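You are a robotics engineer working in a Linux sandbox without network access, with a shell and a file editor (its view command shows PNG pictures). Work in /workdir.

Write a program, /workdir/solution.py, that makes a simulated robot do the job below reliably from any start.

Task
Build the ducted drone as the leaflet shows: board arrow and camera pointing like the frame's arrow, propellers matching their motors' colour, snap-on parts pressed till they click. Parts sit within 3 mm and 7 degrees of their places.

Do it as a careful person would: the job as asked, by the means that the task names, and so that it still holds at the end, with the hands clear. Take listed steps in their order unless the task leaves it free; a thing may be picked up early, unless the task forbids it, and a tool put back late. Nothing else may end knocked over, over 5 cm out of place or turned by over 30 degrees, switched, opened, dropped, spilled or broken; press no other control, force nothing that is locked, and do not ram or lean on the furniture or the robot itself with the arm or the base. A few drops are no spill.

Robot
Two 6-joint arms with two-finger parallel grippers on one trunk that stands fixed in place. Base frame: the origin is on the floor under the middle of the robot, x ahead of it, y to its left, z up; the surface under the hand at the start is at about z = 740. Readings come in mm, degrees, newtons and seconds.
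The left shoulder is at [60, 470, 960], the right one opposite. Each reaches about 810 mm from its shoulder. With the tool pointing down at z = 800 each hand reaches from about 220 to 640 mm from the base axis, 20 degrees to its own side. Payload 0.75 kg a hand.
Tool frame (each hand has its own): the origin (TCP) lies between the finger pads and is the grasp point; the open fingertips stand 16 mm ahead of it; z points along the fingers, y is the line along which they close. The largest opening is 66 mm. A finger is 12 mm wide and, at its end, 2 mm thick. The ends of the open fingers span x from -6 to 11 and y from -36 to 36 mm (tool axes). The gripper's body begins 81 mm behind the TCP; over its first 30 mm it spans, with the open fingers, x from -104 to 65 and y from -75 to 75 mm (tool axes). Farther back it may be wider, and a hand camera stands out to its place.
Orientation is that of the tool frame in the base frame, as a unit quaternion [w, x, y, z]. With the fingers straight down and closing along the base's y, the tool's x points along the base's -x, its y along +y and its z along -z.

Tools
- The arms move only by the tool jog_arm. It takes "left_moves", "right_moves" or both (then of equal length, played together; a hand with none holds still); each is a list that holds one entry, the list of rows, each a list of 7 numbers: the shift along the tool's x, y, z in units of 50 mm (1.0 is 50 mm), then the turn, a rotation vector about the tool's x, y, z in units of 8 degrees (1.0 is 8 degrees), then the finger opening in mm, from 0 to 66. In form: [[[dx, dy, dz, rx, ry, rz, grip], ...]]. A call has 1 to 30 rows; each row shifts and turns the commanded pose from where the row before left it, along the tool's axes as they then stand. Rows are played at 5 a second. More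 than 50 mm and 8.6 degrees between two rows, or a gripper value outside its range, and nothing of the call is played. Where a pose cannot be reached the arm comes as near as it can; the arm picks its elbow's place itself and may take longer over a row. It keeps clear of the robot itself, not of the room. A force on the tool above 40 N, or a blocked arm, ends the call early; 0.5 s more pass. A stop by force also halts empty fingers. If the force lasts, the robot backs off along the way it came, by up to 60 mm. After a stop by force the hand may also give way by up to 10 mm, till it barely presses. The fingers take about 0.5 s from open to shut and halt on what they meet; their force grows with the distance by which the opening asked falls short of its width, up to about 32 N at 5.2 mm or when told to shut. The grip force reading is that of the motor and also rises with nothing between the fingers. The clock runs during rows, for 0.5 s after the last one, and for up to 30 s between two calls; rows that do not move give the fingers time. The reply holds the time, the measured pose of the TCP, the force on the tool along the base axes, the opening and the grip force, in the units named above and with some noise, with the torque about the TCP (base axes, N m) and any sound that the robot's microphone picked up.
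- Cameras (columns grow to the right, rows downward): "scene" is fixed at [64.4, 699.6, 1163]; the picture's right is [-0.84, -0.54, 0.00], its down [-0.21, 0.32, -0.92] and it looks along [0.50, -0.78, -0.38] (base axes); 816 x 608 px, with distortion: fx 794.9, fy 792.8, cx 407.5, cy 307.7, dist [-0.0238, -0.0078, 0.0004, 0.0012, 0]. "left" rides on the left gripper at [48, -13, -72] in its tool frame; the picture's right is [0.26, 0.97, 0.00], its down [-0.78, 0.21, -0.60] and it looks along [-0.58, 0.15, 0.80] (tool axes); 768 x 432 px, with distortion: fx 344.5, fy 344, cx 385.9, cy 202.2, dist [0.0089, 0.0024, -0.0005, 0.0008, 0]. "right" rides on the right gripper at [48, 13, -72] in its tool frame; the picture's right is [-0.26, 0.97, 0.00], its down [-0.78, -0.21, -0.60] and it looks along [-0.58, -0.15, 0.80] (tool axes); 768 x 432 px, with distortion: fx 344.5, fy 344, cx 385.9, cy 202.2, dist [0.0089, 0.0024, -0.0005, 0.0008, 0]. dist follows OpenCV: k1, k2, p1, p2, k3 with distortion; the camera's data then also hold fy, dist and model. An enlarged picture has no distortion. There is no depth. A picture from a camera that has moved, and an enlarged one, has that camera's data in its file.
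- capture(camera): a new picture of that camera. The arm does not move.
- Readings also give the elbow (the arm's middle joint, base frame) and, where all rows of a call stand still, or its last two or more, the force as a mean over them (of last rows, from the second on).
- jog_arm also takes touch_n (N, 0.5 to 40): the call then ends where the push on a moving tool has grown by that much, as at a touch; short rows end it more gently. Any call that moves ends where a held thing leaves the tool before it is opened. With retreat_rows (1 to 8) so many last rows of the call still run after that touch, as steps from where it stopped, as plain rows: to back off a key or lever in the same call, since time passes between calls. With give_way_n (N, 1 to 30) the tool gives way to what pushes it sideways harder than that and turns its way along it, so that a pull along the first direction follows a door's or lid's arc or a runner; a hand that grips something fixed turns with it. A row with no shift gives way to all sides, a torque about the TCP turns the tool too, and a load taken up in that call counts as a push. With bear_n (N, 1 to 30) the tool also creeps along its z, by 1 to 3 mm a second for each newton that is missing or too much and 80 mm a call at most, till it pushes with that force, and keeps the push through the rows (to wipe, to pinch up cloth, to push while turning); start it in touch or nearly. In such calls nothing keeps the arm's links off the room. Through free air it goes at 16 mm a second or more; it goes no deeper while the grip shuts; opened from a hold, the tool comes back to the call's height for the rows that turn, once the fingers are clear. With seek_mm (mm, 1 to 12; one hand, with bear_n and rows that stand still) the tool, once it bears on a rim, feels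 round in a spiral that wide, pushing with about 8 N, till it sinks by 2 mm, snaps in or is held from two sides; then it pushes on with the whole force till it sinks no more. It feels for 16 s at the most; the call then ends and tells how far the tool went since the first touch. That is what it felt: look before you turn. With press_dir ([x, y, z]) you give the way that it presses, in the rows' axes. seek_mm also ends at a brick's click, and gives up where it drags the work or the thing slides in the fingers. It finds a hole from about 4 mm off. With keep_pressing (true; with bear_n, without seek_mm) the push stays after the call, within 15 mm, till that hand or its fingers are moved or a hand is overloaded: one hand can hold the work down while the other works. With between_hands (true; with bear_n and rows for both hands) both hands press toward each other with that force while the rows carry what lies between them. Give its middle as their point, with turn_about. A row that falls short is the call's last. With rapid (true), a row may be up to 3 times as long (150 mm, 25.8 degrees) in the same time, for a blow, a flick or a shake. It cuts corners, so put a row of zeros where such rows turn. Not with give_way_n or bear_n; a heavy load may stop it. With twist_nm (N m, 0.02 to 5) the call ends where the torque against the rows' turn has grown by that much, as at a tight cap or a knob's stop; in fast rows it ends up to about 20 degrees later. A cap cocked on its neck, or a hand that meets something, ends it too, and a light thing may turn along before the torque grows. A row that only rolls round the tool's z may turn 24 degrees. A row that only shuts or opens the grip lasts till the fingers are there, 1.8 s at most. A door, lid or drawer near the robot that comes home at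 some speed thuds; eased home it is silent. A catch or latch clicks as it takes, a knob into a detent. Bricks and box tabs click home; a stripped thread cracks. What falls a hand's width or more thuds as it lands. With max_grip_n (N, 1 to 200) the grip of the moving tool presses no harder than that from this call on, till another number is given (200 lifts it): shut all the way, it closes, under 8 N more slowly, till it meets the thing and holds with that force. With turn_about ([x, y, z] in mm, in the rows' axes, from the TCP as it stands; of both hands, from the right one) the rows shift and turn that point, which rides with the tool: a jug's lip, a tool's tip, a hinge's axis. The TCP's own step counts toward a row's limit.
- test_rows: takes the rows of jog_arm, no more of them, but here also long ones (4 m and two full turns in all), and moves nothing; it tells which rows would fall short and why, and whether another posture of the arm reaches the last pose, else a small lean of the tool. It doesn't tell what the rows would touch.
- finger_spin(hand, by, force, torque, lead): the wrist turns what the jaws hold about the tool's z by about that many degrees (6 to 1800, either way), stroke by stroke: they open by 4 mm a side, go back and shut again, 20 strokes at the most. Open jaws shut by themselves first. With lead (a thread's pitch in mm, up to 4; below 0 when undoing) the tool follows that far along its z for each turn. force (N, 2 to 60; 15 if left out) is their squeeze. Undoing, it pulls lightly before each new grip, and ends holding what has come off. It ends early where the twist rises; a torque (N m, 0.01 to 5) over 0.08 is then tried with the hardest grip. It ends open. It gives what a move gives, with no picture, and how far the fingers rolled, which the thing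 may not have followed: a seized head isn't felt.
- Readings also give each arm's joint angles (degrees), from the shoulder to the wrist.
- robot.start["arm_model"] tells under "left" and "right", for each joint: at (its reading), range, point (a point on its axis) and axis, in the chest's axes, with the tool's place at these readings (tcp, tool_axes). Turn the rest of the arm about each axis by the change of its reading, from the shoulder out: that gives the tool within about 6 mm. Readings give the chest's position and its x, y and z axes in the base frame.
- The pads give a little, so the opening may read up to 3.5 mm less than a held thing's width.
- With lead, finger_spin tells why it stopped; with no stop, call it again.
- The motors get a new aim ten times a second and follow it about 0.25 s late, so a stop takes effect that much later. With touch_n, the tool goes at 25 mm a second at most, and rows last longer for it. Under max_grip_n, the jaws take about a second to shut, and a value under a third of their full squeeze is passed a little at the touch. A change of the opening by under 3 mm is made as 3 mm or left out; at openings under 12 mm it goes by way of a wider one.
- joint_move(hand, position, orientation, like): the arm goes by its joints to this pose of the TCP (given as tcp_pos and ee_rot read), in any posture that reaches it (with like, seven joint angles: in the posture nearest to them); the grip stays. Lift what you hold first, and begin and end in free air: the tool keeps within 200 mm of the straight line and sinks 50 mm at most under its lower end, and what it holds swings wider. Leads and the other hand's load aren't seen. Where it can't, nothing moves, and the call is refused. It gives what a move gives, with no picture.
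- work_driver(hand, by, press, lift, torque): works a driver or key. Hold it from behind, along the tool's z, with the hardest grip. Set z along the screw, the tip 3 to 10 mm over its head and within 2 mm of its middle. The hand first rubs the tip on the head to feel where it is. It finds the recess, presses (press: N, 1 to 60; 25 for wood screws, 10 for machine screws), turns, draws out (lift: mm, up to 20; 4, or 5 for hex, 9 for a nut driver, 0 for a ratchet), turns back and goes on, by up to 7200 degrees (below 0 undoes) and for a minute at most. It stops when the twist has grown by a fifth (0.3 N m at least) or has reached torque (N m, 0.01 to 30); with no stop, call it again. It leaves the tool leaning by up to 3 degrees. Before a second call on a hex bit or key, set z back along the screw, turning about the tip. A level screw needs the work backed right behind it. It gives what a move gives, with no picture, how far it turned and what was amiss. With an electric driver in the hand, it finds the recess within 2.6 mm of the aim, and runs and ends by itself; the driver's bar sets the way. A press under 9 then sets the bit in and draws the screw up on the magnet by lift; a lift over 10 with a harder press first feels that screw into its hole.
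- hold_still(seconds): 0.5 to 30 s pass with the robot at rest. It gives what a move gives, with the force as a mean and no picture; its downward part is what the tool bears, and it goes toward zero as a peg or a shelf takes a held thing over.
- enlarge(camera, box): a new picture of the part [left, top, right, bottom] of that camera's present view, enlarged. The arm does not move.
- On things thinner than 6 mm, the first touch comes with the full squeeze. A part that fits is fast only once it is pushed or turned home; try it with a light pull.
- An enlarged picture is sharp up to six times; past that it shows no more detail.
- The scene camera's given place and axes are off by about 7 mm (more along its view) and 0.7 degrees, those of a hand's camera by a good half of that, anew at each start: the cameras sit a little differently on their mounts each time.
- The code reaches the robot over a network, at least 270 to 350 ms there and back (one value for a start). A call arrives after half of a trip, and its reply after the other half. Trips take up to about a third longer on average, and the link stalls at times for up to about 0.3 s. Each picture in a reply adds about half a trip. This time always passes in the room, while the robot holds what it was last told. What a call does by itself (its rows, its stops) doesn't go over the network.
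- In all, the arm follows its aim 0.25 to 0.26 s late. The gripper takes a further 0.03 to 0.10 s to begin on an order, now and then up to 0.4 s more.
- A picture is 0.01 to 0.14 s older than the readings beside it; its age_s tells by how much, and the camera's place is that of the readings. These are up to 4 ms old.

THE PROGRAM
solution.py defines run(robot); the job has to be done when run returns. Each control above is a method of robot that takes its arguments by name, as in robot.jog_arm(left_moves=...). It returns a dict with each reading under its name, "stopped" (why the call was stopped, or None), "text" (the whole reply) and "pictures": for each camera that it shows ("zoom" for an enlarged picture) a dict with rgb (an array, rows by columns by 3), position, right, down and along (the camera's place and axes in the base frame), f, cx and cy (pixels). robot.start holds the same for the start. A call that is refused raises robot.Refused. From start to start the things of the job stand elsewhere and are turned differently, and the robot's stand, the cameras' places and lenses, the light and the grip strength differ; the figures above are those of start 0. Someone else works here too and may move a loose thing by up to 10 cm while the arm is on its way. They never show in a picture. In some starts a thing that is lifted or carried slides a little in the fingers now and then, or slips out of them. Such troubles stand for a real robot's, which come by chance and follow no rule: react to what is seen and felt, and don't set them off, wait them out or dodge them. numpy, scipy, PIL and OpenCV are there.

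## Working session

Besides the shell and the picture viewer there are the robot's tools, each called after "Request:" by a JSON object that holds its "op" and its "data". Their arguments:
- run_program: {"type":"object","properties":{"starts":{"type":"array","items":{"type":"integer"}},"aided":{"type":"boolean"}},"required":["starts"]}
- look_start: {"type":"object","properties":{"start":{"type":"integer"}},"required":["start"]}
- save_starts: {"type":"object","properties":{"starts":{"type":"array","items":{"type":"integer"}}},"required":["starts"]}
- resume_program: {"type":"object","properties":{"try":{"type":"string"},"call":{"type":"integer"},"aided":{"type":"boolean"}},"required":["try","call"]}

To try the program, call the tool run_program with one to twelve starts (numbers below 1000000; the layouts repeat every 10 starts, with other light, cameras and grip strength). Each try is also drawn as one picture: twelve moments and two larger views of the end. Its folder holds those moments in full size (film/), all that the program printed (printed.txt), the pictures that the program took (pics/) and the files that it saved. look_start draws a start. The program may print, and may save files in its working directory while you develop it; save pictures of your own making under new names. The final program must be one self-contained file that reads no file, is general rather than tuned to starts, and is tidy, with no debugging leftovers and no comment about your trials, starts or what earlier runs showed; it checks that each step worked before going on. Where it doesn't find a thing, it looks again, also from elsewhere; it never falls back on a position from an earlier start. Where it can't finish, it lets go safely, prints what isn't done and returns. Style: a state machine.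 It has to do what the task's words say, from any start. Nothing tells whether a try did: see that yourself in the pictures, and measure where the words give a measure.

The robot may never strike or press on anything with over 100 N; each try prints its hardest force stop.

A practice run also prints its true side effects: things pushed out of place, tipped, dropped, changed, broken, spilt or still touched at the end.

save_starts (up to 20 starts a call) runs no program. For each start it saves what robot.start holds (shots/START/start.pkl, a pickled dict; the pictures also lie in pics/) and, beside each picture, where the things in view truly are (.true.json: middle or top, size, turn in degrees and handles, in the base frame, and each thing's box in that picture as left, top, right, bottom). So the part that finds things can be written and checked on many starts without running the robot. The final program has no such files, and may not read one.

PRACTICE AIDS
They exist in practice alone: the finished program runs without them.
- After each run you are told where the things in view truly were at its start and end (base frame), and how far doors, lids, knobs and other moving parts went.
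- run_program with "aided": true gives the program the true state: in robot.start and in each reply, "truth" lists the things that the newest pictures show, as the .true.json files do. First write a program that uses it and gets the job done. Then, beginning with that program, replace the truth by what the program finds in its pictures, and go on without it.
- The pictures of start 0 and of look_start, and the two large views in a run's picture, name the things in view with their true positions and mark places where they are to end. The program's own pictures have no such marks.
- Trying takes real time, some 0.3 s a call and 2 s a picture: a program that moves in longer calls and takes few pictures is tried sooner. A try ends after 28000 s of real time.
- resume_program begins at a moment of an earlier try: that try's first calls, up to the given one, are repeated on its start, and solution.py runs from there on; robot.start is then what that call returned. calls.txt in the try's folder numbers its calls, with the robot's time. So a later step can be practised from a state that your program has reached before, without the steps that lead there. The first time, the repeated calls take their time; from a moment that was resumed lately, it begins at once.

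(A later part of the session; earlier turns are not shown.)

```bash
cd /workdir; cat src/j_plan.py
```

```text
# ---------------------------------------------------------------- room, grips and places

ROBOT_FRONT = 205.0  # the robot's own stand ends here
CLUTTER = 22.0  # the gripper's bulk stays this far above the table, whatever may lie there
APPROACH = 42.0  # a grip is looked at, and approached, from this far back along the fingers
DRONE_RADIUS = 125.0
ROOMY = 5.0  # fingers that pass other things by so much pass them with ease
STEEPEST = 53 * DEG  # the tool leans no farther


class Trouble(Exception):
    """A step did not go as planned."""


def checked(stop):
    if stop:
        raise Trouble(f"the arm was stopped: {stop}")


class Relief:
    """The heights of some things above the table in top view, widened by a margin."""

    def __init__(self, clouds, margin=4.0):
        self.heights = np.full(EXTENT, -50, np.float32)
        for cloud in clouds:
            np.maximum.at(self.heights, self.cells(cloud), cloud[:, 2] - TABLE)
        width = 2 * round(margin / CELL) + 1
        self.heights = cv2.dilate(self.heights, cv2.getStructuringElement(cv2.MORPH_ELLIPSE, (width, width)))

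    @staticmethod
    def cells(points):
        index = np.clip(((points[:, :2] - CORNER) / CELL).round().astype(int), 0, np.array(EXTENT) - 1)
        return index[:, 0], index[:, 1]

    def clearance(self, points, floor=-50.0):
        return float((points[:, 2] - TABLE - np.maximum(self.heights[self.cells(points)], floor)).min())


def clouds(parts):
    return [carry(part.pose(), part.kind.cloud) for part in parts]


class Way:
    """The way down to a goal for a pose that rides on a tool (the probe).

    A joint that has to turn back first loses several mm to friction. So down to the entry height the way slants,
    which keeps every joint sliding in one direction, and the steering only hurries them or holds them back.
    """

    def __init__(self, hand, goal, probe, up=UP, entry=0.0):
        self.hand, self.goal, self.probe, self.up, self.entry = hand, goal, probe, up, entry
        self.sides = turn(UP * hand.bearing(goal[:3, 3])).T[:2]
        outward = self.sides[0] @ up < -0.07 or hand.distance(goal[:3, 3]) > 560
        self.sides *= np.where([outward, self.sides[1] @ up < 0], -1, 1)[:, None]
        self.slant = np.maximum(np.array([0.25 if outward else 0.2, 0.1]) - self.sides @ up, 0) @ self.sides

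    def at(self, far):
        return shifted(self.goal, far * self.up + max(far - self.entry, 0) * self.slant)

    def tool(self, far):
        return self.at(far) @ inverse(self.probe)

    def standing(self):
        """How far up the way the probe is, and the level shift that would put it on the way."""
        here = (self.hand.pose() @ self.probe)[:3, 3]
        far = (here[2] - self.goal[2, 3]) / self.up[2]
        return far, self.at(far)[:3, 3] - here

    def line_up(self, far):
        """Come afresh, from farther up, to a point of the way."""
        hand = self.hand
        command = nudged(hand.command @ self.probe, gap(self.at(far), hand.pose() @ self.probe)) @ inverse(self.probe)
        behind = shifted(command, 18 * UP + np.array([7, 3.5]) @ self.sides)
        checked(hand.play(hand.route(hand.command, behind, 15) + [behind] + hand.route(behind, command, 5), 2))

    def glide(self, height, guided=-np.inf):
        """Go down in even steps to a height, or until something is met. Below the guided height, the parts steer.

        Gives how far up the way the probe has stayed, and how far beside it.
        """
        trail = []
        while True:
            far, aside = self.standing()
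            trail.append(far)
            if far < height + 0.7 or len(trail) > 50 or (len(trail) > 4 and trail[-4] - far < 1):
                return far, norm(aside)
            step = (self.at(far - min(2, far - height + 0.3)) - self.at(far))[:3, 3] + 0.5 * aside * (far > guided)
            step -= np.maximum(self.sides @ step - 0.08, 0) @ self.sides
            checked(self.hand.play([shifted(self.hand.command, step)], 1))


def grasping(hand, place, grip):
    """The way of the fingers to a grip of a part that lies at a place."""
    return Way(hand, place, inverse(grip.tool), -(place @ grip.tool)[:3, 2])


class Room:
    """Answers whether a hand can work on one part among the others."""

    def __init__(self, bench, part):
        group, _ = bench.group(part)
        self.part, self.floor = part, max(CLUTTER, part.kind.top + part.kind.feet) if part.standing else 2.0
        self.own = carry(inverse(part.pose()), np.concatenate(clouds(group)))
        others = clouds(other for other in bench.parts if other not in group)
        self.relief, self.points = Relief(others), np.concatenate([np.zeros((0, 3)), *others])
        self.squeeze = bench.squeeze

    def slack(self, hand, tool, grip, margin=1.0):
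        """By how many mm the fingers pass the other parts on their way to this pose; below 0 if they do not."""
        way = Way(hand, tool, np.eye(4), -tool[:3, 2])
        if not all(hand.reaches(T, margin) for T in (tool, way.at(APPROACH), shifted(tool, 60 * UP))):
            return -np.inf
        bulk = np.concatenate([carry(way.at(far), GRIPPER_CLOUD) for far in (0, APPROACH)])
        knuckles = carry(tool, spread_apart(KNUCKLE_CLOUDS, grip.opening))
        if (bulk[:, 0].min() < ROBOT_FRONT + 5 * margin or self.relief.clearance(bulk, self.floor) < 3 + 3 * margin
                or self.relief.clearance(knuckles, 0) < 2 * margin
                or carry(tool, spread_apart(FINGER_CLOUDS, grip.opening))[:, 2].min() < TABLE + margin):
            return -np.inf
        near = self.points[norm(self.points - tool[:3, 3]) < 90]
        stages = [(0, grip.width), (0, (grip.width + grip.opening) / 2)]
        stages += [(far, grip.opening) for far in (0, 10, 22, 36)]
        return self.squeeze + min(finger_gap(carry(inverse(way.at(far)), near), opening) for far, opening in stages)

    def allows(self, hand, tool, grip, margin=1.0):
        return self.slack(hand, tool, grip, margin) > 1.2 * margin - 0.3

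    def suits(self, grip):
        """Whether the fingers get round the part itself and shut on nothing but the place meant."""
        before = carry(inverse(grip.tool), self.own)
        return (finger_gap(carry(grip.held, self.own), grip.width + 2) > 0
                and all(finger_gap(before + far * UP, grip.opening) > 0.7 for far in (0, 8, 16)))

    def cost(self, hand, place, grip):
        """How awkward a grip is: to take, to stand the part up with, and for having failed before."""
        tool = place @ grip.tool
        if tool_lean(tool) > STEEPEST or not hand.reaches(tool, 1):
            return np.inf
        later = max(tool_lean(inverse(grip.held)) - self.part.kind.steady * (lean_of(place) > 5 * DEG), 0)
        failures = sum(norm(gap(grip.tool, other.tool) * np.repeat([1, 25], 3)) < 12
                       for other in self.part.failed_grips)
        return (grip.cost + (tool_lean(tool) ** 2 + later ** 2) / (21 * DEG) ** 2 + 3 * failures
                + (hand.attitude(tool)[0] / (100 * DEG)) ** 2)

    def grips(self, hand, place, choice=None, least=0.9):
        """The grips of a choice that are open to a hand if the part lies at a place, the best first."""
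        choice = choice or self.part.kind.grips
        queue = [(self.cost(hand, place, grip), number, False) for number, grip in enumerate(choice)]
        heapq.heapify(queue)
        while queue and queue[0][0] < np.inf:
            cost, number, measured = heapq.heappop(queue)
            grip = choice[number]
            if measured:
                yield grip
            elif self.suits(grip):
                slack = self.slack(hand, place @ grip.tool, grip)
                if slack > least:
                    heapq.heappush(queue, (cost + 1.5 * max(ROOMY - slack, 0), number, True))


def free_spots(parts, radius, keep_out=()):
    """Points of the table in front of the robot where a disc touches none of the parts and no (middle, radius)."""
    x, y = np.mgrid[290:561:10, -520:101:10].reshape(2, -1)
    spots = np.c_[x, y].astype(float)
    for middle, size in [(part.place(), part.kind.radius) for part in parts] + list(keep_out):
        spots = spots[norm(spots - middle[:2]) > size + radius]
    return spots
```

```bash
cd /workdir; head -c 29000 src/k_job.py
```

```text
# ---------------------------------------------------------------- moving with care

def hand_cloud(bench, hand):
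    """The gripper and what it carries, in the tool's axes."""
    load = [carry(inverse(hand.pose()), cloud[::4]) for cloud in clouds(bench.load(hand))]
    return np.concatenate([GRIPPER_CLOUD, spread_apart(FINGER_CLOUDS, hand.opening),
                           spread_apart(KNUCKLE_CLOUDS, hand.opening), *load])


def ground(bench, hand):
    """The relief of what a hand does not carry."""
    return Relief(clouds(part for part in bench.parts if part not in bench.load(hand)), 12)


def travel(bench, hand, goal, clearance=10.0, rest=3):
    """Go up, over everything that lies in between and down to a pose."""
    load, relief, body = bench.load(hand), ground(bench, hand), hand_cloud(bench, hand)
    start, end = hand.pose(), goal
    route = [start] + hand.route(start, end, 15)
    needed = np.array([T[2, 3] + clearance - relief.clearance(carry(T, body), 0) for T in route])
    height = max(needed.max(), min(start[2, 3], end[2, 3]))
    corners = [shifted(T, UP * max(0, height - T[2, 3])) for T in (start, end)]
    commands = [hand.command_for(hand.reading_for(T), 1) for T in corners]
    if corners[0][2, 3] > start[2, 3] + 2:
        checked(hand.climb(UP * (corners[0][2, 3] - start[2, 3]), 10 if load else 20))
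    if not hand.command_known:
        hand.anchor(commands[0])
    poses = hand.route(hand.command, commands[1], 22 if load else 35)
    poses += poses[-1:] + hand.route(commands[1], hand.command_for(hand.reading_for(end), -1), 15)
    checked(hand.play(poses, rest))


def viewpoint(bench, hand, point, distance, rolls, flat=0.0):
    """A free pose from which a hand sees a point between its fingertips, or None. flat turns the view toward level."""
    eye, relief, body = hand.mount[:3, 3], ground(bench, hand), hand_cloud(bench, hand)
    outward = turn(UP * hand.bearing(point)) @ -SIDEWAYS
    for extra, lean, roll in itertools.product((0, 40), (0, 12, 24, -12, 36, -24, -36), rolls):
        sight = eye + (distance + extra) * unit(FINGERTIPS - eye)
        T = hand.posed(point, roll, outward * lean * DEG) @ pose(rotation=turn(-SIDEWAYS * flat)) @ pose(-sight)
        cloud = carry(T, body)
        if (tool_lean(T) < 40 * DEG and hand.reaches(T, 2) and cloud[:, 0].min() > ROBOT_FRONT + 10
                and relief.clearance(cloud, CLUTTER) > 15):
            return T
    return None


# ---------------------------------------------------------------- choosing what to do next

HANDOVER = np.array([320.0, 0.0])  # both hands reach this point with upright fingers
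SITE = np.array([410.0, -175.0])  # the right hand reaches all of a drone that stands about here


class Errand:
    """One part to be taken by a hand and put on a seat, or on the table at a pose."""

    def __init__(self, hand, part, grip, seat=None, spot=None):
        self.hand, self.part, self.grip, self.seat, self.spot = hand, part, grip, seat, spot
        self.tries, self.clung = 0, False


class Planner:
    """Knows the leaflet and the building site, and gives the next errand."""

    def __init__(self, bench):
        self.bench, self.left, self.right = bench, bench.left, bench.right
        self.frame = next(part for part in bench.lost if part.kind is FRAME)
        self.seats, self.site = leaflet(), None

    def open_seats(self):
        return [seat for seat in self.seats if seat.part is None]

    def loose(self):
        fitted = [seat.part for seat in self.seats]
        return [part for part in self.bench.parts if part not in fitted and part is not self.frame]

    def on_frame(self, part):
        return inverse(self.frame.pose()) @ part.pose()

    def in_the_way(self, site):
        """The loose parts that have tumbled, or that stand on the ground of the finished drone."""
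        discs = carry(site, [(0, 0, 0)] + [(x, y, 0) for (x, y), _ in MOTORS])
        return [part for part in self.loose() if not part.standing
                or norm((discs - part.middle())[:, :2]).min() < DUCT.radius + part.kind.size + 12]

    def choose_site(self):
        def cost(site):
            return 60 * len(self.in_the_way(site)) + norm(site[:2, 3] - SITE)

        spots = SITE + np.mgrid[-40:81:10, -80:41:10].reshape(2, -1).T
        spots = spots[(self.right.distance(spots) < 478) & (norm(spots - HANDOVER) > 190)]
        return min((FRAME.standing(*spot, self.right.bearing(spot) + np.pi) for spot in spots), key=cost)

    def frame_placed(self):
        """Whether the frame stands where the right hand can do all that is left."""
        T = self.frame.pose()
        tools = [T @ seat.pose_held(seat.grips[0].held) @ seat.grips[0].tool for seat in self.open_seats()]
        return (self.frame.standing and self.frame.oriented
                and norm(T[:2, 3] - HANDOVER) > 170 and norm(T[:2, 3] - SITE) < 130
                and abs(wrap(yaw_of(T) - self.right.bearing(T[:3, 3]) - np.pi)) < 35 * DEG
                and all(self.right.reaches(shifted(tool, z * UP), 0.6) for tool in tools for z in (0, 60))
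                and all(carry(tool, GRIPPER_CLOUD)[:, 0].min() > ROBOT_FRONT + 10 for tool in tools))

    def next_errand(self):
        placed = self.frame_placed()
        if placed:
            self.site = self.frame.pose()
        elif self.site is None or self.bench.held_by(self.frame) or norm(self.site[:2, 3] - self.frame.place()[:2]) < 5:
            self.site = self.choose_site()
        blocking, errand = self.in_the_way(self.site), None
        step = [seat for seat in self.open_seats() if seat.step == self.open_seats()[0].step]
        if placed and len(blocking) < 2:
            errand = self.fitting(blocking or self.loose(), step)
        if not placed and not blocking:
            errand = self.delivery(self.frame)
        parts = blocking or ([part for part in self.loose() if part.kind is step[0].kind] if placed else [self.frame])
        return errand or self.relay(parts) or self.clearing(parts)

    def fitting(self, parts, seats):
        """An errand that brings one of some parts to the first seat of a step, or to one that it lies on already."""
        for part in sorted(parts, key=lambda part: norm(part.place()[:2] - HANDOVER)):
            own = [seat for seat in seats if seat.kind is part.kind]
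            near = [seat for seat in own if seat.miss(self.on_frame(part))[0] < 8]
            errand = self.delivery(part, (near or own)[0]) if own else None
            if errand:
                return errand
        return None

    def last_grip(self, room, place, seat):
        """A grip with which the right hand can take a part from a place to its seat, or the frame to the site."""
        if seat:
            return next(room.grips(self.right, place, seat.grips), None)
        return next((grip for grip in itertools.islice(room.grips(self.right, place), 12)
                     if room.allows(self.right, self.site @ grip.tool, grip)), None)

    def delivery(self, part, seat=None):
        grip = self.last_grip(Room(self.bench, part), part.pose(), seat)
        return grip and Errand(self.right, part, grip, seat, None if seat else self.site)

    def relay(self, parts, keep_out=()):
        """An errand that brings one of these parts to a free spot, if possible one from which it can be delivered."""
        options = sorted(itertools.product((self.left, self.right), parts),
                         key=lambda option: option[0].distance(option[1].place()))
        for hand, part in options:
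            room = Room(self.bench, part)
            for grip in itertools.islice(room.grips(hand, part.pose()), 4):
                spot = self.spot_for(hand, room, grip, grip.held, keep_out)
                if spot is not None:
                    return Errand(hand, part, grip, spot=spot)
        return None

    def clearing(self, parts):
        """An errand that takes a neighbour away from one of these parts."""
        def gaps(other):
            return [norm((other.place() - part.place())[:2]) - other.kind.radius - part.kind.radius
                    for part in parts if part is not other] or [np.inf]

        keep_out = [(part.place(), part.kind.radius + 35) for part in parts]
        for other in sorted(self.loose(), key=lambda other: min(gaps(other))):
            errand = self.relay([other], keep_out) if min(gaps(other)) < 45 else None
            if errand:
                return errand
        return None

    def spot_for(self, hand, room, grip, held, keep_out=()):
        """Where to put a part that sits so in a hand: as nearly standing as the hand can lean for it."""
        part, kind = room.part, room.part.kind
        seat = next((seat for seat in self.seats if seat.kind is kind), None)
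        if seat:
            keep_out = [*keep_out, (self.site[:3, 3], DRONE_RADIUS - 10)] + [(HANDOVER, 45)] * (hand is self.right)
        others = [other for other in self.bench.parts if other is not part and other.holder is not part]
        spots = free_spots(others, kind.size + 18, keep_out)
        if part.standing:
            spots = spots[(self.right.distance(spots) < 555) & (self.right.distance(spots) > 300)]
            aim, leans = HANDOVER if hand is self.left else part.place()[:2], [STEEPEST]
        else:
            spots = spots[(hand.distance(spots) < 520) & (hand.distance(spots) > 330)]
            aim, leans = part.place()[:2], np.array([52, 45, 38, 30, 15]) * DEG
        spots = spots[np.argsort(norm(spots - aim))]
        spots = spots[:40] if part.standing else spots[:240:6]
        fingers = inverse(held)[:3, 2]
        for lean, spot in itertools.product(leans, spots):
            tilt = turn(unit(np.cross(fingers, -UP)) * max(tool_lean(inverse(held)) - lean, 0))
            now = yaw_of(part.pose() @ pose(rotation=tilt.T)) + hand.bearing(spot) - hand.bearing(part.place())
            sideways = hand.bearing(spot) + np.pi / 2 - np.arctan2(fingers[1], fingers[0])
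            yaws = now + np.array([0, 30, -30, 60, -60, 90, -90]) * DEG
            if not part.standing and norm(fingers[:2]) > 0.3:
                yaws = sideways + np.array([0, 180, 30, 150, -30, -150]) * DEG
            for yaw in yaws:
                place = kind.resting(*spot, turn(UP * yaw) @ tilt)
                if (room.allows(hand, place @ inverse(held), grip, 1.5)
                        and (not part.standing or self.last_grip(room, place, seat))):
                    return place
        return None

    def any_spot(self, hand, part):
        """Where to lay a part down under upright fingers: near by, and as free of the others as can be."""
        others = [other for other in self.bench.parts if other not in self.bench.load(hand)]
        spots = free_spots([], 0)
        spots = spots[(hand.distance(spots) < 520) & (hand.distance(spots) > 330)]
        room = np.min([norm(spots - other.place()[:2]) - other.kind.radius for other in others], 0)
        spot = spots[np.argmax(np.minimum(room, part.kind.size + 18) - norm(spots - part.place()[:2]) / 100)]
        return part.kind.resting(*spot, (hand.posed(np.r_[spot, TABLE]) @ part.local())[:3, :3])


# ---------------------------------------------------------------- the job

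class Job:
    """The state machine. Each state is a method that does one thing, checks it and returns the next state."""

    PATIENCE = 130  # errands and setbacks, after which the job is given up

    def __init__(self, robot):
        self.bench, self.refused = Bench(robot), robot.Refused
        self.plan, self.left, self.right = Planner(self.bench), self.bench.left, self.bench.right
        self.frame, self.errand, self.active = self.plan.frame, None, None
        self.lookouts, self.suspicion, self.calibrated = [], None, False
        self.effort, self.fruitless, self.inspections = 0, 0, 0

    def run(self, state=None):
        state = state or self.calibrate
        while state:
            try:
                state = state()
            except (Trouble, self.refused, ValueError, cv2.error) as trouble:
                print("Setback:", trouble)
                self.effort += 1
                spare = self.PATIENCE + 10 - self.effort
                state = self.recover if spare > 0 else self.abandon if spare > -3 else None
        missing = [seat.kind.name for seat in self.plan.open_seats()]
        print("Not done: " + ", ".join(missing) if missing else "The drone is built.")

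    def park(self, hand):
        travel(self.bench, hand, hand.posed(np.array([330, hand.shoulder[1] * 0.85, TABLE + 170])), rest=0)

    def use(self, hand):
        """Only one hand at a time is over the work."""
        if self.active not in (None, hand):
            self.park(self.active)
        self.active = hand
        return hand

    def look_from(self, hand, point, distance, rolls, flat=0.0):
        """Bring a hand to where it sees a point. False if there is no such place."""
        if not self.bench.held_by(hand):
            hand.opening = OPEN
        T = viewpoint(self.bench, hand, point, distance, rolls, flat)
        if T is not None:
            travel(self.bench, self.use(hand), T)
        return T is not None

    # -- finding the parts

    def calibrate(self):
        for hand in (self.left, self.right):
            for height, roll in ((200, 0), (230, 25), (170, -25), (170, 60), (200, -60)):
                hand.anchor(hand.posed(np.array([330, hand.shoulder[1] * 0.85, TABLE + height]), roll * DEG))
                if hand.calibrate():
                    break
            else:
                print(f"The {hand.side} camera does not show the fingers.")
                return None
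        self.calibrated = True
        return self.search

    def search(self):
        """List the places to look at: first where the missing parts were last, then all the bench, twice."""
        places = [part.last_place for part in self.bench.lost if part.last_place is not None]
        grid = [(470, y) for y in (-400, -260, -120, 60, 200)] + [(630, y) for y in (200, 60, -260, -400)]
        grid += [(350, y) for y in (-400, -260, -120, 60, 200)]
        self.lookouts = [(place, 230, roll) for roll in (0, 70, -70) for place in places]
        self.lookouts += [(np.array([x, y, TABLE]), 270, roll) for roll in (0, 45) for x, y in grid]
        return self.survey

    def survey(self):
        if not self.bench.lost:
            self.fruitless = 0
            return self.choose
        if not self.lookouts:
            self.fruitless += 1
            print("Not found:", ", ".join(part.kind.name for part in self.bench.lost))
            return self.search if self.fruitless < 2 else self.give_up
        point, distance, roll = self.lookouts.pop(0)
        for part in self.bench.lost:
            part.fallen |= roll != 0
        rolls = (roll + 30 * self.fruitless + np.array([0, 25, -25])) * DEG
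        hand = self.left if point[1] > 10 else self.right
        if self.look_from(hand, point, distance, rolls):
            self.suspicion = self.bench.discover(hand)
        return self.confirm if self.suspicion else self.survey

    def confirm(self):
        """Look from a second side at what may be a fallen part."""
        hand, (part, suspects), self.suspicion = self.active, self.suspicion, None
        roll = hand.attitude(hand.pose())[0]
        rolls = roll - np.sign(roll + 1e-9) * np.array([80, 55, -55, 30]) * DEG
        self.look_from(hand, carry(suspects[0][1], part.kind.middle), 200, rolls)
        self.bench.confirm(hand, part, suspects)
        return self.survey

    def miss(self, part, fallen=False):
        """A part is not where it should be."""
        self.bench.lose(part, fallen or not part.standing)
        return self.search

    def orient(self):
        """Look along a part to tell its front from its back."""
        hand, part = self.errand.hand, self.errand.part
        for swing, flat in ((0, 20), (30, 20), (-30, 20), (0, 0), (90, 10), (180, 10)):
            roll = wrap(hand.bearing(part.place()) - yaw_of(part.pose()), np.pi) + swing * DEG
            if not self.look_from(hand, part.middle(), 160 + 0.5 * part.kind.radius, [wrap(roll)], flat * DEG):
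                continue
            if not self.bench.observe(hand, part, wide=True):
                return self.miss(part)
            self.bench.orient(hand, part)
            if part.oriented:
                return self.choose
        return self.miss(part, fallen=True)

    def choose(self):
        if self.bench.held_by(self.left) + self.bench.held_by(self.right):
            return self.put_away
        for seat, part in itertools.product(self.plan.open_seats(), self.plan.loose()):
            if seat.clicked and part.kind is seat.kind and seat.holds(self.plan.on_frame(part)):
                seat.take(part, self.frame)
        if not self.plan.open_seats():
            return self.inspect
        self.effort += 1
        if self.effort >= self.PATIENCE:
            return self.give_up
        self.errand = self.plan.next_errand()
        if self.errand is None:
            self.bench.squeeze += 1
            return self.choose if self.bench.squeeze <= 4 else self.give_up
        part = self.errand.part
        return self.orient if not part.oriented and (part.standing or self.errand.seat) else self.approach

    # -- taking a part

    def way_to_grip(self):
        return grasping(self.errand.hand, self.errand.part.pose(), self.errand.grip)

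    def approach(self):
        hand, part, grip = self.use(self.errand.hand), self.errand.part, self.errand.grip
        hand.opening = OPEN if part.standing else min(grip.opening + 20, OPEN)
        travel(self.bench, hand, self.way_to_grip().tool(APPROACH))
        self.way_to_grip().line_up(APPROACH)
        if not self.bench.observe(hand, part, wide=True):
            part.failed_grips.append(grip)
            return self.miss(part)
        return self.grasp if Room(self.bench, part).allows(hand, part.pose() @ grip.tool, grip, 0) else self.choose

    def grasp(self):
        hand, part, grip, seat = self.errand.hand, self.errand.part, self.errand.grip, self.errand.seat
        hand.opening = grip.opening
        hand.sounds.clear()
        part.failed_grips.append(grip)
        self.way_to_grip().line_up(34)
        self.way_to_grip().glide(26)
        if not self.bench.observe(hand, part):
            raise Trouble(f"the {part.kind.name} was lost from sight")
        for _ in range(3):
            if self.way_to_grip().glide(12)[1] < 2.5:
                break
            self.way_to_grip().line_up(28)
        far, aside = self.way_to_grip().glide(0)
        if far > 2.5 or aside > 2.5:
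            raise Trouble(f"the fingers did not get down round the {part.kind.name}")
        checked(hand.grip(0))
        if not grip.width - 4.5 < hand.width < grip.width + 2:
            raise Trouble(f"the {part.kind.name} was missed")
        part.failed_grips.clear()
        seated = seat and seat.holds(self.plan.on_frame(part))
        part.attach(hand, grip.held, spread((1.2, 0.3, 1.2), (2, 3, 3)))
        if seat and not seated:
            seat.clicked = False
        return self.press if seated else self.carry

    # -- carrying it

    def feels_load(self):
        return self.errand.hand.width > self.errand.grip.width - 4.5

    def look_at_load(self):
        """A part that is bound for a seat has to be seen. For the table it will do that the fingers feel it."""
        hand, part = self.errand.hand, self.errand.part
        part.doubt(0.4, 1)
        seen = self.feels_load() and self.bench.observe(hand, part)
        if not seen and (self.errand.seat or not self.feels_load() or hand.width < SHUT):
            raise Trouble(f"the {part.kind.name} is not seen in the hand")

    def look_at_frame(self, doubt=0.3, without=None):
        self.frame.doubt(doubt, 0.7 * doubt)
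        if not self.bench.observe(self.right, self.frame, without):
            self.bench.lose(self.frame)
            raise Trouble("the frame is not where it was")

    def way_down(self):
        """The way of the part in the hand to its seat or its spot."""
        hand, part, seat = self.errand.hand, self.errand.part, self.errand.seat
        if not seat:
            fingers = carry(self.errand.spot @ inverse(part.local()), spread_apart(FINGER_CLOUDS, hand.width))
            spot = shifted(self.errand.spot, UP * max(TABLE + 2 - fingers[:, 2].min(), 0))
            return Way(hand, spot, part.local(), entry=1)
        return Way(hand, self.frame.pose() @ seat.pose_held(part.local()), part.local(), entry=seat.engage)

    def fits_down(self):
        """Whether the hand can follow the part down, as that now sits in it."""
        return Room(self.bench, self.errand.part).allows(self.errand.hand, self.way_down().tool(3), self.errand.grip, 0)

    def carry(self):
        way = self.way_down()
        self.errand.tries += 1
        if self.errand.tries > 8 or not self.fits_down():
            return self.put_away
        travel(self.bench, way.hand, way.tool(way.entry + 30))
        way.line_up(way.entry + 30)
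        self.look_at_load()
        if not self.fits_down():
            return self.put_away
        return self.align if self.errand.seat else self.set_down

    def put_away(self):
        """Take the part in the hand to any free spot, to be gripped afresh."""
        hand, part, grip = self.use(self.errand.hand), self.errand.part, self.errand.grip
        spot = self.plan.spot_for(hand, Room(self.bench, part), grip, part.local())
        self.errand = Errand(hand, part, grip, spot=self.plan.any_spot(hand, part) if spot is None else spot)
        travel(self.bench, hand, self.way_down().tool(30))
        return self.set_down

    # -- putting it down

    def let_go(self, holder):
        hand, part = self.errand.hand, self.errand.part
        place = part.pose()
        for opening in [self.errand.grip.opening, 0] * 3 * self.errand.clung + [self.errand.grip.opening]:
            hand.grip(opening)
        self.bench.squeeze = 0
        if holder is not None:
            part.attach(holder, inverse(holder.pose()) @ place, spread(1.5, 2))
        elif lean_of(place) < 8 * DEG:
            part.stand(place)
        else:
            part.attach(None, place, spread(10, 10))
        checked(hand.climb(-APPROACH * hand.pose()[:3, 2]))
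        hand.grip(OPEN)

    def set_down(self):
        hand, part, held = self.errand.hand, self.errand.part, self.errand.part.local()
        self.way_down().line_up(14)
        if self.way_down().glide(-1)[0] > 3:
            self.way_down().glide(-1)
        self.let_go(None)
        if part.standing and self.bench.observe(hand, part, wide=True):
            return self.search
        hand.grip(0)
        if hand.width > SHUT and self.errand.tries < 8:
            part.attach(hand, held, spread(2, 5))
            self.errand.clung = True
            return self.carry
        hand.grip(OPEN)
        return self.miss(part, fallen=True)

    def align(self):
        seat = self.errand.seat
        self.look_at_frame()
        self.way_down().line_up(seat.engage + 24)
        self.way_down().glide(seat.engage + 13)
        self.look_at_load()
        self.look_at_frame()
        far, aside = self.way_down().glide(seat.engage + 2)
        if far > seat.engage + 4 or aside > 0.9 + 0.1 * self.errand.tries:
            return self.carry
        far, _ = self.way_down().glide(-3, guided=seat.engage - 2)
        return self.press if far < seat.engage - 2 or self.right.clicked() else self.carry

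    def fast(self):
        """Whether the errand's part has clicked home."""
        hand, seat = self.errand.hand, self.errand.seat
        if seat and hand.sounds:
            seat.clicked = hand.clicked()
        return bool(seat and seat.clicked)

    def press(self):
        hand, seat, part = self.right, self.errand.seat, self.errand.part
        for _ in range(0 if seat.kind is BOARD else 7):
            if hand.clicked() or norm(hand.reply["right_force"]) > 34 or hand.bear(4, part.local()):
                break
        seat.presses += 1
        hand.play(hand.route(hand.command, hand.command_for(hand.read, 0), 8), 2)
        if not self.fast():
            self.look_at_load()
            if self.way_down().standing()[0] > 2.5:
                return self.carry
        self.let_go(self.frame)
        return self.check

    def check(self):
        seat, part = self.errand.seat, self.errand.part
        if self.fast():
            part.attach(self.frame, seat.pose_for(part.local()), spread(0.7, 1.2))
        self.look_at_frame(2, without=part)
        if not self.bench.observe(self.right, part):
            return self.miss(part)
        if seat.holds(part.local()) and (seat.clicked or seat.kind is BOARD or seat.presses > 2):
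            seat.take(part, self.frame)
        else:
            part.attach(None, part.pose(), spread(2, 2))
            part.oriented = not part.kind.lookalikes
        return self.choose

    # -- setbacks and the end

    def recover(self):
        """Keep what is still in the hand; else free the fingers and draw back."""
        if not self.calibrated or self.active is None:
            return self.search if self.calibrated else self.calibrate
        hand = self.active
        for part in self.bench.held_by(hand):
            if self.fast() and self.way_down().standing()[0] < 8:
                self.let_go(self.frame)
                return self.check
            if self.errand.seat and (self.fast() or self.frame in self.bench.lost) and self.frame_hangs():
                return self.carry
            if self.feels_load() and "left the tool" not in (hand.reply["stopped"] or ""):
                seen = self.bench.observe(hand, part)
                if seen or hand.width > SHUT:
                    checked(hand.climb(np.clip(TABLE + 150 - hand.pose()[2, 3], 1, 25) * UP))
                    return self.search if self.bench.lost else self.carry if seen else self.put_away
            self.bench.lose(part, fallen=True)
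        if hand.opening < hand.width + 5:
            hand.grip(hand.width + 10)
        checked(hand.climb(-APPROACH * hand.pose()[:3, 2]))
        return self.search

    def frame_hangs(self):
        """Whether the frame has come up with the part in the hand. If so, the errand is now to put the frame back."""
        hand, part, seat, last = self.errand.hand, self.errand.part, self.errand.seat, self.frame.pose()
        self.frame.attach(hand, part.local() @ inverse(seat.pose_held(part.local())), spread(1.5, 3))
        if not self.bench.observe(hand, self.frame):
            self.frame.stand(last, 3, 2)
            return False
        if self.frame in self.bench.lost:
            self.bench.find(self.frame)
        seat.take(part, self.frame)
        seat.clicked = self.frame.oriented = True
        self.errand = Errand(hand, self.frame, self.errand.grip, spot=self.plan.site)
        return True

    def inspect(self):
        """See, from one side or another, that every part still sits on its seat. The board is hidden."""
        unseen = [seat for seat in self.plan.seats if seat.kind is not BOARD]
        self.inspections += 1
        for roll in (0, 80, -80, 140):
            if not unseen or not self.look_from(self.right, self.frame.place() + 25 * UP, 230, [roll * DEG]):
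                continue
            self.look_at_frame(2)
            for seat in list(unseen):
                seat.part.doubt(1.5, 3)
                if self.bench.observe(self.right, seat.part) and seat.holds(seat.part.local()):
                    unseen.remove(seat)
                seat.take(seat.part, self.frame)
        for seat in unseen if self.inspections < 3 else ():
            self.bench.lose(seat.part, fallen=True)
            seat.part = None
        return self.search if self.bench.lost else self.finish

    def give_up(self):
        return self.put_away if self.active and self.bench.held_by(self.active) else self.finish

    def abandon(self):
        """With no orderly way left: lower what the hand holds where it is, and let go."""
        hand = self.active
        if hand and self.bench.held_by(hand):
            room = ground(self.bench, hand).clearance(carry(hand.pose(), hand_cloud(self.bench, hand)), 0)
            hand.play(hand.route(hand.command, shifted(hand.command, -max(room - 3, 0) * UP), 8), 2, touch_n=10)
            self.let_go(None)
        return self.finish

    def finish(self):
        if self.active:
            self.park(self.active)
        return None


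def run(robot):
    Job(robot).run()
```

```bash
cd /workdir; cat src/a_geometry.py src/b_shape.py src/c_models.py src/e_belief.py
```

```text
"""Builds the ducted drone in the order of its leaflet: board, canopy, ducts, propellers, battery, antenna.

The parts are found by fitting painted models of them to the pictures of the hand cameras. One Kalman filter keeps their
poses together with the errors of the arms' readings and of the cameras' mounts. The right hand stands the frame on a
site that it reaches well and fits each part there; the left hand brings over the parts that lie beyond the right one.
Job, at the end of this file, is the state machine.
"""
import copy
import heapq
import itertools
import re

import cv2
import numpy as np
from scipy.spatial import cKDTree
from scipy.spatial.transform import Rotation

# ---------------------------------------------------------------- geometry
# Poses are 4x4 matrices, lengths are mm, and angles are radians unless a name says otherwise.

TABLE = 740.0
UP = np.array([0.0, 0.0, 1.0])
DEG = np.pi / 180


def turn(vector):
    return cv2.Rodrigues(np.asarray(vector, float))[0]


def turn_vector(matrix):
    return Rotation.from_matrix(matrix).as_rotvec()


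def pose(position=(0, 0, 0), rotation=None):
    T = np.eye(4)
    T[:3, 3] = position
    if rotation is not None:
        T[:3, :3] = rotation
    return T


def level(x, y, z, yaw=0.0):
    return pose((x, y, z), turn(UP * yaw))


def inverse(T):
    return pose(-T[:3, :3].T @ T[:3, 3], T[:3, :3].T)


def carry(T, points):
    return np.asarray(points, float) @ T[:3, :3].T + T[:3, 3]


def shifted(T, shift):
    return pose(T[:3, 3] + shift, T[:3, :3])


def nudged(T, step):
    """T moved by step[:3] and turned about its own origin by step[3:], both in the outer axes."""
    return pose(T[:3, 3] + step[:3], turn(step[3:]) @ T[:3, :3])


def gap(goal, T):
    """The step that nudges T onto goal."""
    return np.r_[goal[:3, 3] - T[:3, 3], turn_vector(goal[:3, :3] @ T[:3, :3].T)]


def yaw_of(T):
    return np.arctan2(T[1, 0] - T[0, 1], T[0, 0] + T[1, 1])


def lean_of(T):
    return np.arccos(np.clip(T[2, 2], -1, 1))


def tool_lean(T):
    return np.pi - lean_of(T)


def wrap(angle, period=2 * np.pi):
    return (angle + period / 2) % period - period / 2


def norm(vector):
    return np.linalg.norm(vector, axis=-1)


def unit(vector):
    return vector / np.maximum(norm(vector), 1e-12)[..., None]


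def aligning(a, b):
    """The smallest rotation that takes the unit vector a to b."""
    axis = np.cross(a, b)
    return turn(unit(axis) * np.arctan2(norm(axis), a @ b))


# ---------------------------------------------------------------- shapes

PAINTS = ["ground", "black", "white", "orange", "green", "yellow", "red", "blue", "gold", "steel", "label", "gloss"]


class Shape:
    """A painted polygon model, kept as triangles (what hides what) and edges (what is fitted)."""

    def __init__(self):
        self.points, self.faces = [], []

    def loft(self, rings, paint, caps=(True, True)):
        """Skin over anticlockwise rings that follow each other upward."""
        first, n = len(self.points), len(rings[0])
        self.points.extend(np.concatenate(rings))
        index = first + np.arange(len(rings) * n).reshape(-1, n)
        for low, high in zip(index, index[1:]):
            for i in range(n):
                self.faces.append(([low[i - 1], low[i], high[i], high[i - 1]], paint))
        if caps[0]:
            self.faces.append((list(index[0, ::-1]), paint))
        if caps[1]:
            self.faces.append((list(index[-1]), paint))

    def lathe(self, profile, paint, at=(0, 0), sides=20, caps=(True, True)):
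        a = np.arange(sides) * 2 * np.pi / sides
        grow = 1 + (np.pi / sides) ** 2 / 3
        self.loft([np.c_[at[0] + grow * r * np.cos(a), at[1] + grow * r * np.sin(a), np.full(sides, z)]
                   for r, z in profile], paint, caps)

    def slab(self, sections, paint, T=np.eye(4)):
        """Skin over rectangles given as (x0, x1, y0, y1, z)."""
        self.loft([carry(T, [(x0, y0, z), (x1, y0, z), (x1, y1, z), (x0, y1, z)])
                   for x0, x1, y0, y1, z in sections], paint)

    def box(self, x, y, z, paint, T=np.eye(4), bevel=0.0):
        sections = [(*x, *y, z[0]), (*x, *y, z[1] - bevel)]
        if bevel:
            sections.append((x[0] + bevel, x[1] - bevel, y[0] + bevel, y[1] - bevel, z[1]))
        self.slab(sections, paint, T)

    def patch(self, corners, paint, T=np.eye(4)):
        self.loft([carry(T, corners)], paint, (False, True))

    def arrow(self, tail, neck, tip, shaft, head, z):
        self.patch([(tail, -shaft, z), (neck, -shaft, z), (neck, shaft, z), (tail, shaft, z)], "white")
        self.patch([(neck, -head, z), (tip, 0, z), (neck, head, z)], "white")

    def done(self):
        self.points = np.array(self.points)
        triangles, normals, paints, sides = [], [], [], {}
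        for face, paint in self.faces:
            corners = self.points[face]
            normal = unit(np.cross(corners, np.roll(corners, -1, 0)).sum(0))
            for i in range(1, len(face) - 1):
                triangles.append((face[0], face[i], face[i + 1]))
                normals.append(normal)
                paints.append(PAINTS.index(paint))
            for a, b in zip(face, face[1:] + face[:1]):
                sides.setdefault((min(a, b), max(a, b)), []).append(normal)
        self.triangles, self.normals, self.paints = np.array(triangles), np.array(normals), np.array(paints)
        self.edges = np.array(list(sides))
        self.edge_normals = np.array([(n[0], n[-1]) for n in sides.values()])
        border = np.array([len(n) == 1 for n in sides.values()])
        self.sharp = border | ((self.edge_normals[:, 0] * self.edge_normals[:, 1]).sum(1) < np.cos(40 * DEG))
        return self

    def outside(self, points):
        """How far points are from a convex shape, or below zero how deep in it."""
        offsets = (self.normals * self.points[self.triangles[:, 0]]).sum(1)
        return (points @ self.normals.T - offsets).max(1)

    def cloud(self, spacing):
        """Points all over the surface and along the sharp edges."""
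        random = np.random.default_rng(0)
        a, b, c = self.points[self.triangles].transpose(1, 0, 2)
        area = norm(np.cross(b - a, c - a)) / 2
        which = random.choice(len(area), int(area.sum() / spacing ** 2), p=area / area.sum())
        u, v, w = random.dirichlet((1, 1, 1), len(which)).T[..., None]
        lines = [np.linspace(p, q, int(norm(q - p) / spacing) + 2)[:-1] for p, q in self.points[self.edges[self.sharp]]]
        return np.concatenate([u * a[which] + v * b[which] + w * c[which], *lines])
# Every part has its origin under its middle, x along the drone's arrow and z up.
MOTORS = [((54, 58), "green"), ((54, -58), "orange"), ((-54, 58), "orange"), ((-54, -58), "green")]
FLIP = level(0, 0, 0, np.pi)


def frame_shape():
    s = Shape()
    under, deck, plate, pin = 0.32, 3.68, 9.24, 12.94
    for (x, y), colour in MOTORS:
        flange, boss, base, bell, shaft = 13.78, 10.16, 8.54, 8.58, 1.98
        z_flange, z_boss, z_bell, z_top = 4.13, 11.82, 14.20, 20.71
        s.lathe([(flange, 0), (flange, z_flange)], "black", (x, y))
        s.lathe([(boss, z_flange), (boss, 10.80), (8.51, z_boss)], "black", (x, y), caps=(False, True))
        s.lathe([(base, z_boss), (base, z_bell)], "black", (x, y), caps=(False, False))
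        s.lathe([(bell, z_bell), (bell, z_top - 0.5), (bell - 0.5, z_top)], colour, (x, y), 24)
        s.lathe([(shaft, z_top), (shaft, 27.20), (0.86, 28.71)], "steel", (x, y), 12)
        half, r = 4.31, 1.01
        s.box((20, 70), (-half, half), (under, deck), "black", level(0, 0, 0, np.arctan2(y, x)), 0.4)
        s.lathe([(r, plate), (r, 14.68), (0.82, 15.91)], "steel", (np.sign(x) * pin, np.sign(y) * pin), 12)
    low, high, nose, tail, r = 23.80, 18.87, 8.74, 7.75, 2.54
    s.box((-low, low), (-low, low), (under, deck), "black", bevel=0.4)
    s.box((-high, high), (-high, high), (deck, plate), "black", bevel=0.6)
    s.box((20, 47.42), (-nose, nose), (under, deck), "black", bevel=0.4)
    s.box((-57.61, -20), (-tail, tail), (under, deck), "black", bevel=0.4)
    s.arrow(29.71, 36.89, 46.08, 2.82, 7.46, deck + 0.05)
    s.lathe([(r, deck), (r, 10.95), (0.22, 13.41)], "gold", (-49.00, 0), 12)
    return s.done()


def board_shape():
    s = Shape()
    half, corner, thick, hole, block, top = 17.00, 1.30, 1.76, 12.750, 8.25, 12.43
    outline = [carry(level(0, 0, 0, k * np.pi / 2), [(half, half - corner, 0), (half - corner, half, 0)])
               for k in range(4)]
    s.loft([np.concatenate(outline) + z * UP for z in (0, thick)], "blue")
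    for x in (-hole, hole):
        for y in (-hole, hole):
            s.lathe([(3.10, thick + 0.05), (1.88, thick + 0.05)], "gold", (x, y), 16, (False, False))
    length = 9.42
    s.box((-length, length), (-block, block), (thick, top), "blue", bevel=0.3)
    s.arrow(-6.79, -0.80, 6.96, 2.34, 6.19, top + 0.05)
    s.box((-15.48, -11.36), (-4, 4), (thick, 5.80), "steel", bevel=0.5)
    return s.done()


def canopy_shape():
    s = Shape()
    half, length, roof, floor, top = 21.5, 21.34, 23.89, 23.82, 28.74
    s.box((-length, length), (-half, half), (0, roof), "yellow", bevel=0.5)
    end, width = 32.17, 12.51
    s.box((-end, end), (-width, width), (22.19, floor), "yellow")
    rail, inner, outer, lip = 26.03, 9.90, 12.45, 11.23
    stop, stop_inner, stop_outer, stop_lip = 8.98, 28.73, 32.07, 30.72
    for T in (np.eye(4), FLIP):
        s.slab([(-rail, rail, inner, outer, floor), (-rail, rail, lip, outer, top)], "yellow", T)
        s.slab([(stop_inner, stop_outer, -stop, stop, floor), (stop_lip, stop_outer, -stop, stop, top)], "yellow", T)
    body, lens, axis = 7.68, 5.30, 12.66
    s.box((length, 26.78), (-body, body), (axis - body, axis + body), "gloss")
    a = np.arange(16) * np.pi / 8
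    s.loft([np.c_[np.full(16, x), lens * np.cos(a), axis + lens * np.sin(a)] for x in (27, 33.00)], "gloss")
    return s.done()


def duct_shape():
    s = Shape()
    outer, inner, lip, foot, top = 42.63, 40.89, 43.76, 0, 25.81
    wall = [(outer, foot), (outer, top - 3), (lip, top - 0.7), (lip - 0.3, top - 0.1), (lip - 0.9, top),
            (lip - 1.6, top - 0.5), (inner + 0.3, top - 2), (inner, top - 5), (inner, foot), (outer, foot)]
    s.lathe(wall, "white", sides=48, caps=(False, False))
    hub, bore, high = 13.53, 10.25, 6.64
    s.lathe([(bore, 0), (hub, 0), (hub, high), (bore, high), (bore, 0)], "white", sides=24, caps=(False, False))
    half, low, up = 2.35, 0, 3.03
    for k in range(4):
        s.box((12, 41), (-half, half), (low, up), "white", level(0, 0, 0, (k + 0.5) * np.pi / 2))
    return s.done()


def propeller_shape(colour):
    s = Shape()
    hub, shoulder, dome = 6.37, 11.41, 4.65
    arc = np.linspace(0, 1.84, 6)
    s.lathe([(hub, 0), *zip(hub * np.cos(arc), shoulder + dome * np.sin(arc))], colour, sides=24)
    hand = -1 if colour == "green" else 1
    # distance from the axis, then the upper and the lower edge of the blade as (sideways, height)
    sections = [(5.5, 2.73, 5.94, -2.62, 2.29),
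                (12.0, 4.91, 6.96, -4.74, 1.36),
                (18.0, 5.75, 6.97, -5.55, 1.34),
                (24.0, 6.11, 6.69, -5.84, 1.66),
                (30.0, 5.78, 6.17, -5.49, 2.23),
                (34.0, 4.78, 5.60, -4.42, 2.76),
                (38.0, 2.99, 4.97, -2.60, 3.57)]
    for T in (np.eye(4), FLIP):
        rings = []
        for r, xa, za, xb, zb in sections:
            ring = [(hand * xa, r, za), (0, r, (za + zb) / 2 + 0.5), (hand * xb, r, zb), (0, r, (za + zb) / 2 - 0.3)]
            rings.append(carry(T, ring[::-hand]))
        s.loft(rings, colour)
    return s.done()


def battery_shape():
    s = Shape()
    length, half, top, r = 28.86, 9.21, 18.0, 0.99
    rounding = [(0, r), (0.3 * r, 0.3 * r), (r, 0), (top - r, 0), (top - 0.3 * r, 0.3 * r), (top, r)]
    s.slab([(inset - length, length - inset, inset - half, half - inset, z) for z, inset in rounding], "gloss")
    near, far, wide = 23.09, 27.31, 6.13
    start, band, end, low, high = -25.24, -20.07, 25.33, 3.94, 16.17
    for T in (np.eye(4), FLIP):
        z, y = top + 0.05, -half - 0.05
        s.patch([(near, -wide, z), (far, -wide, z), (far, wide, z), (near, wide, z)], "red", T)
        for a, b, paint in ((start, band, "red"), (band, end, "label")):
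            s.patch([(a, y, low), (b, y, low), (b, y, high), (a, y, high)], paint, T)
    return s.done()


def antenna_shape():
    s = Shape()
    foot, stem, cap = 6.99, 2.96, 8.0
    s.lathe([(foot, 0), (foot, 11.95), (stem, 15.08), (stem, 30)], "gloss", sides=24)
    s.lathe([(5.10, 30.10), (cap, 32.89), (cap, 43.11), (5.71, 45.54)], "red", sides=24)
    return s.done()


def finger_shape(side):
    """The tapered end of one finger in the tool's axes, with its pad at y = 0."""
    s = Shape()
    # z, then the two edges along x, the pad side and the back
    sections = [(-30, -17.78, 17.71, 4.44, 21.85), (16, -1.42, 8.72, 0.00, 1.23)]
    rings = [[(x0, side * pad, z), (x1, side * pad, z), (x1, side * back, z), (x0, side * back, z)][::side]
             for z, x0, x1, pad, back in sections]
    s.loft(np.array(rings), "black", (False, True))
    return s.done()


def knuckle_shape(side):
    """The rest of that finger. It is drawn a little too large, since it only serves to hide things."""
    s = Shape()
    sections = [(-62, -26, 26, 4, 30), (-54, -27, 31, 3.5, 30), (-43, -24, 31, 3.5, 28), (-29, -18, 18.5, 3.7, 22.5)]
    s.slab([(x0, x1, *sorted((side * pad, side * back)), z) for z, x0, x1, pad, back in sections], "black")
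    return s.done()


def gripper_shape():
    """The bulk behind the fingers: their carriages, the body, the camera and the bracket."""
    s = Shape()
    s.box((-22, 22), (-62, 62), (-81, -62), "black")
    s.box((-30, 35), (-75, 75), (-111, -81), "black")
    s.box((44, 72), (-28, 28), (-90, -64), "black")
    s.box((-104, -25), (-25, 25), (-135, -96), "black")
    return s.done()
# ---------------------------------------------------------------- what is known, and how well

def spread(shift, angle):
    """The covariance of a step, from its standard deviations in mm and degrees (one or three of each)."""
    return np.diag(np.r_[np.ones(3) * shift, np.ones(3) * angle * DEG] ** 2)


class Belief:
    """A Kalman filter over named blocks of six numbers."""

    def __init__(self):
        self.slots, self.used = {}, {}
        self.mean, self.covariance = np.zeros(0), np.zeros((0, 0))

    def __getitem__(self, key):
        self.used[key] = self.slots[key]
        return self.mean[self.slots[key]]

    def reset(self, key, covariance):
        if key not in self.slots:
            self.slots[key] = np.arange(6) + len(self.mean)
            self.mean, self.covariance = np.pad(self.mean, (0, 6)), np.pad(self.covariance, (0, 6))
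        self.loosen(key, covariance, keep=0.0)

    def loosen(self, key, covariance, keep=1.0):
        slot = self.slots[key]
        self.mean[slot] *= keep
        self.covariance[slot] *= keep
        self.covariance[:, slot] *= keep
        self.covariance[np.ix_(slot, slot)] += covariance

    def predict(self, function):
        """The pose that a function of the blocks gives, its derivative and its covariance."""
        self.used = {}
        value, slope = function(), np.zeros((6, len(self.mean)))
        for i in np.concatenate(list(self.used.values())):
            self.mean[i] += 1e-4
            slope[:, i] = gap(function(), value) / 1e-4
            self.mean[i] -= 1e-4
        return value, slope, slope @ self.covariance @ slope.T

    def absorb(self, slope, step, before, after):
        """Take in that a predicted pose was found this step away, and its covariance before and after."""
        gain = self.covariance @ slope.T @ np.linalg.inv(before)
        self.mean += gain @ step
        self.covariance -= gain @ (before - after) @ gain.T
        self.covariance = (self.covariance + self.covariance.T) / 2

    def pin_height(self, function, height, doubt):
        """Take in that a predicted pose is at a height, give or take some mm."""
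        T, slope, before = self.predict(function)
        gain = self.covariance @ slope[2] / (before[2, 2] + doubt ** 2)
        self.mean += gain * (height - T[2, 3])
        self.covariance -= np.outer(gain, slope[2] @ self.covariance)
```

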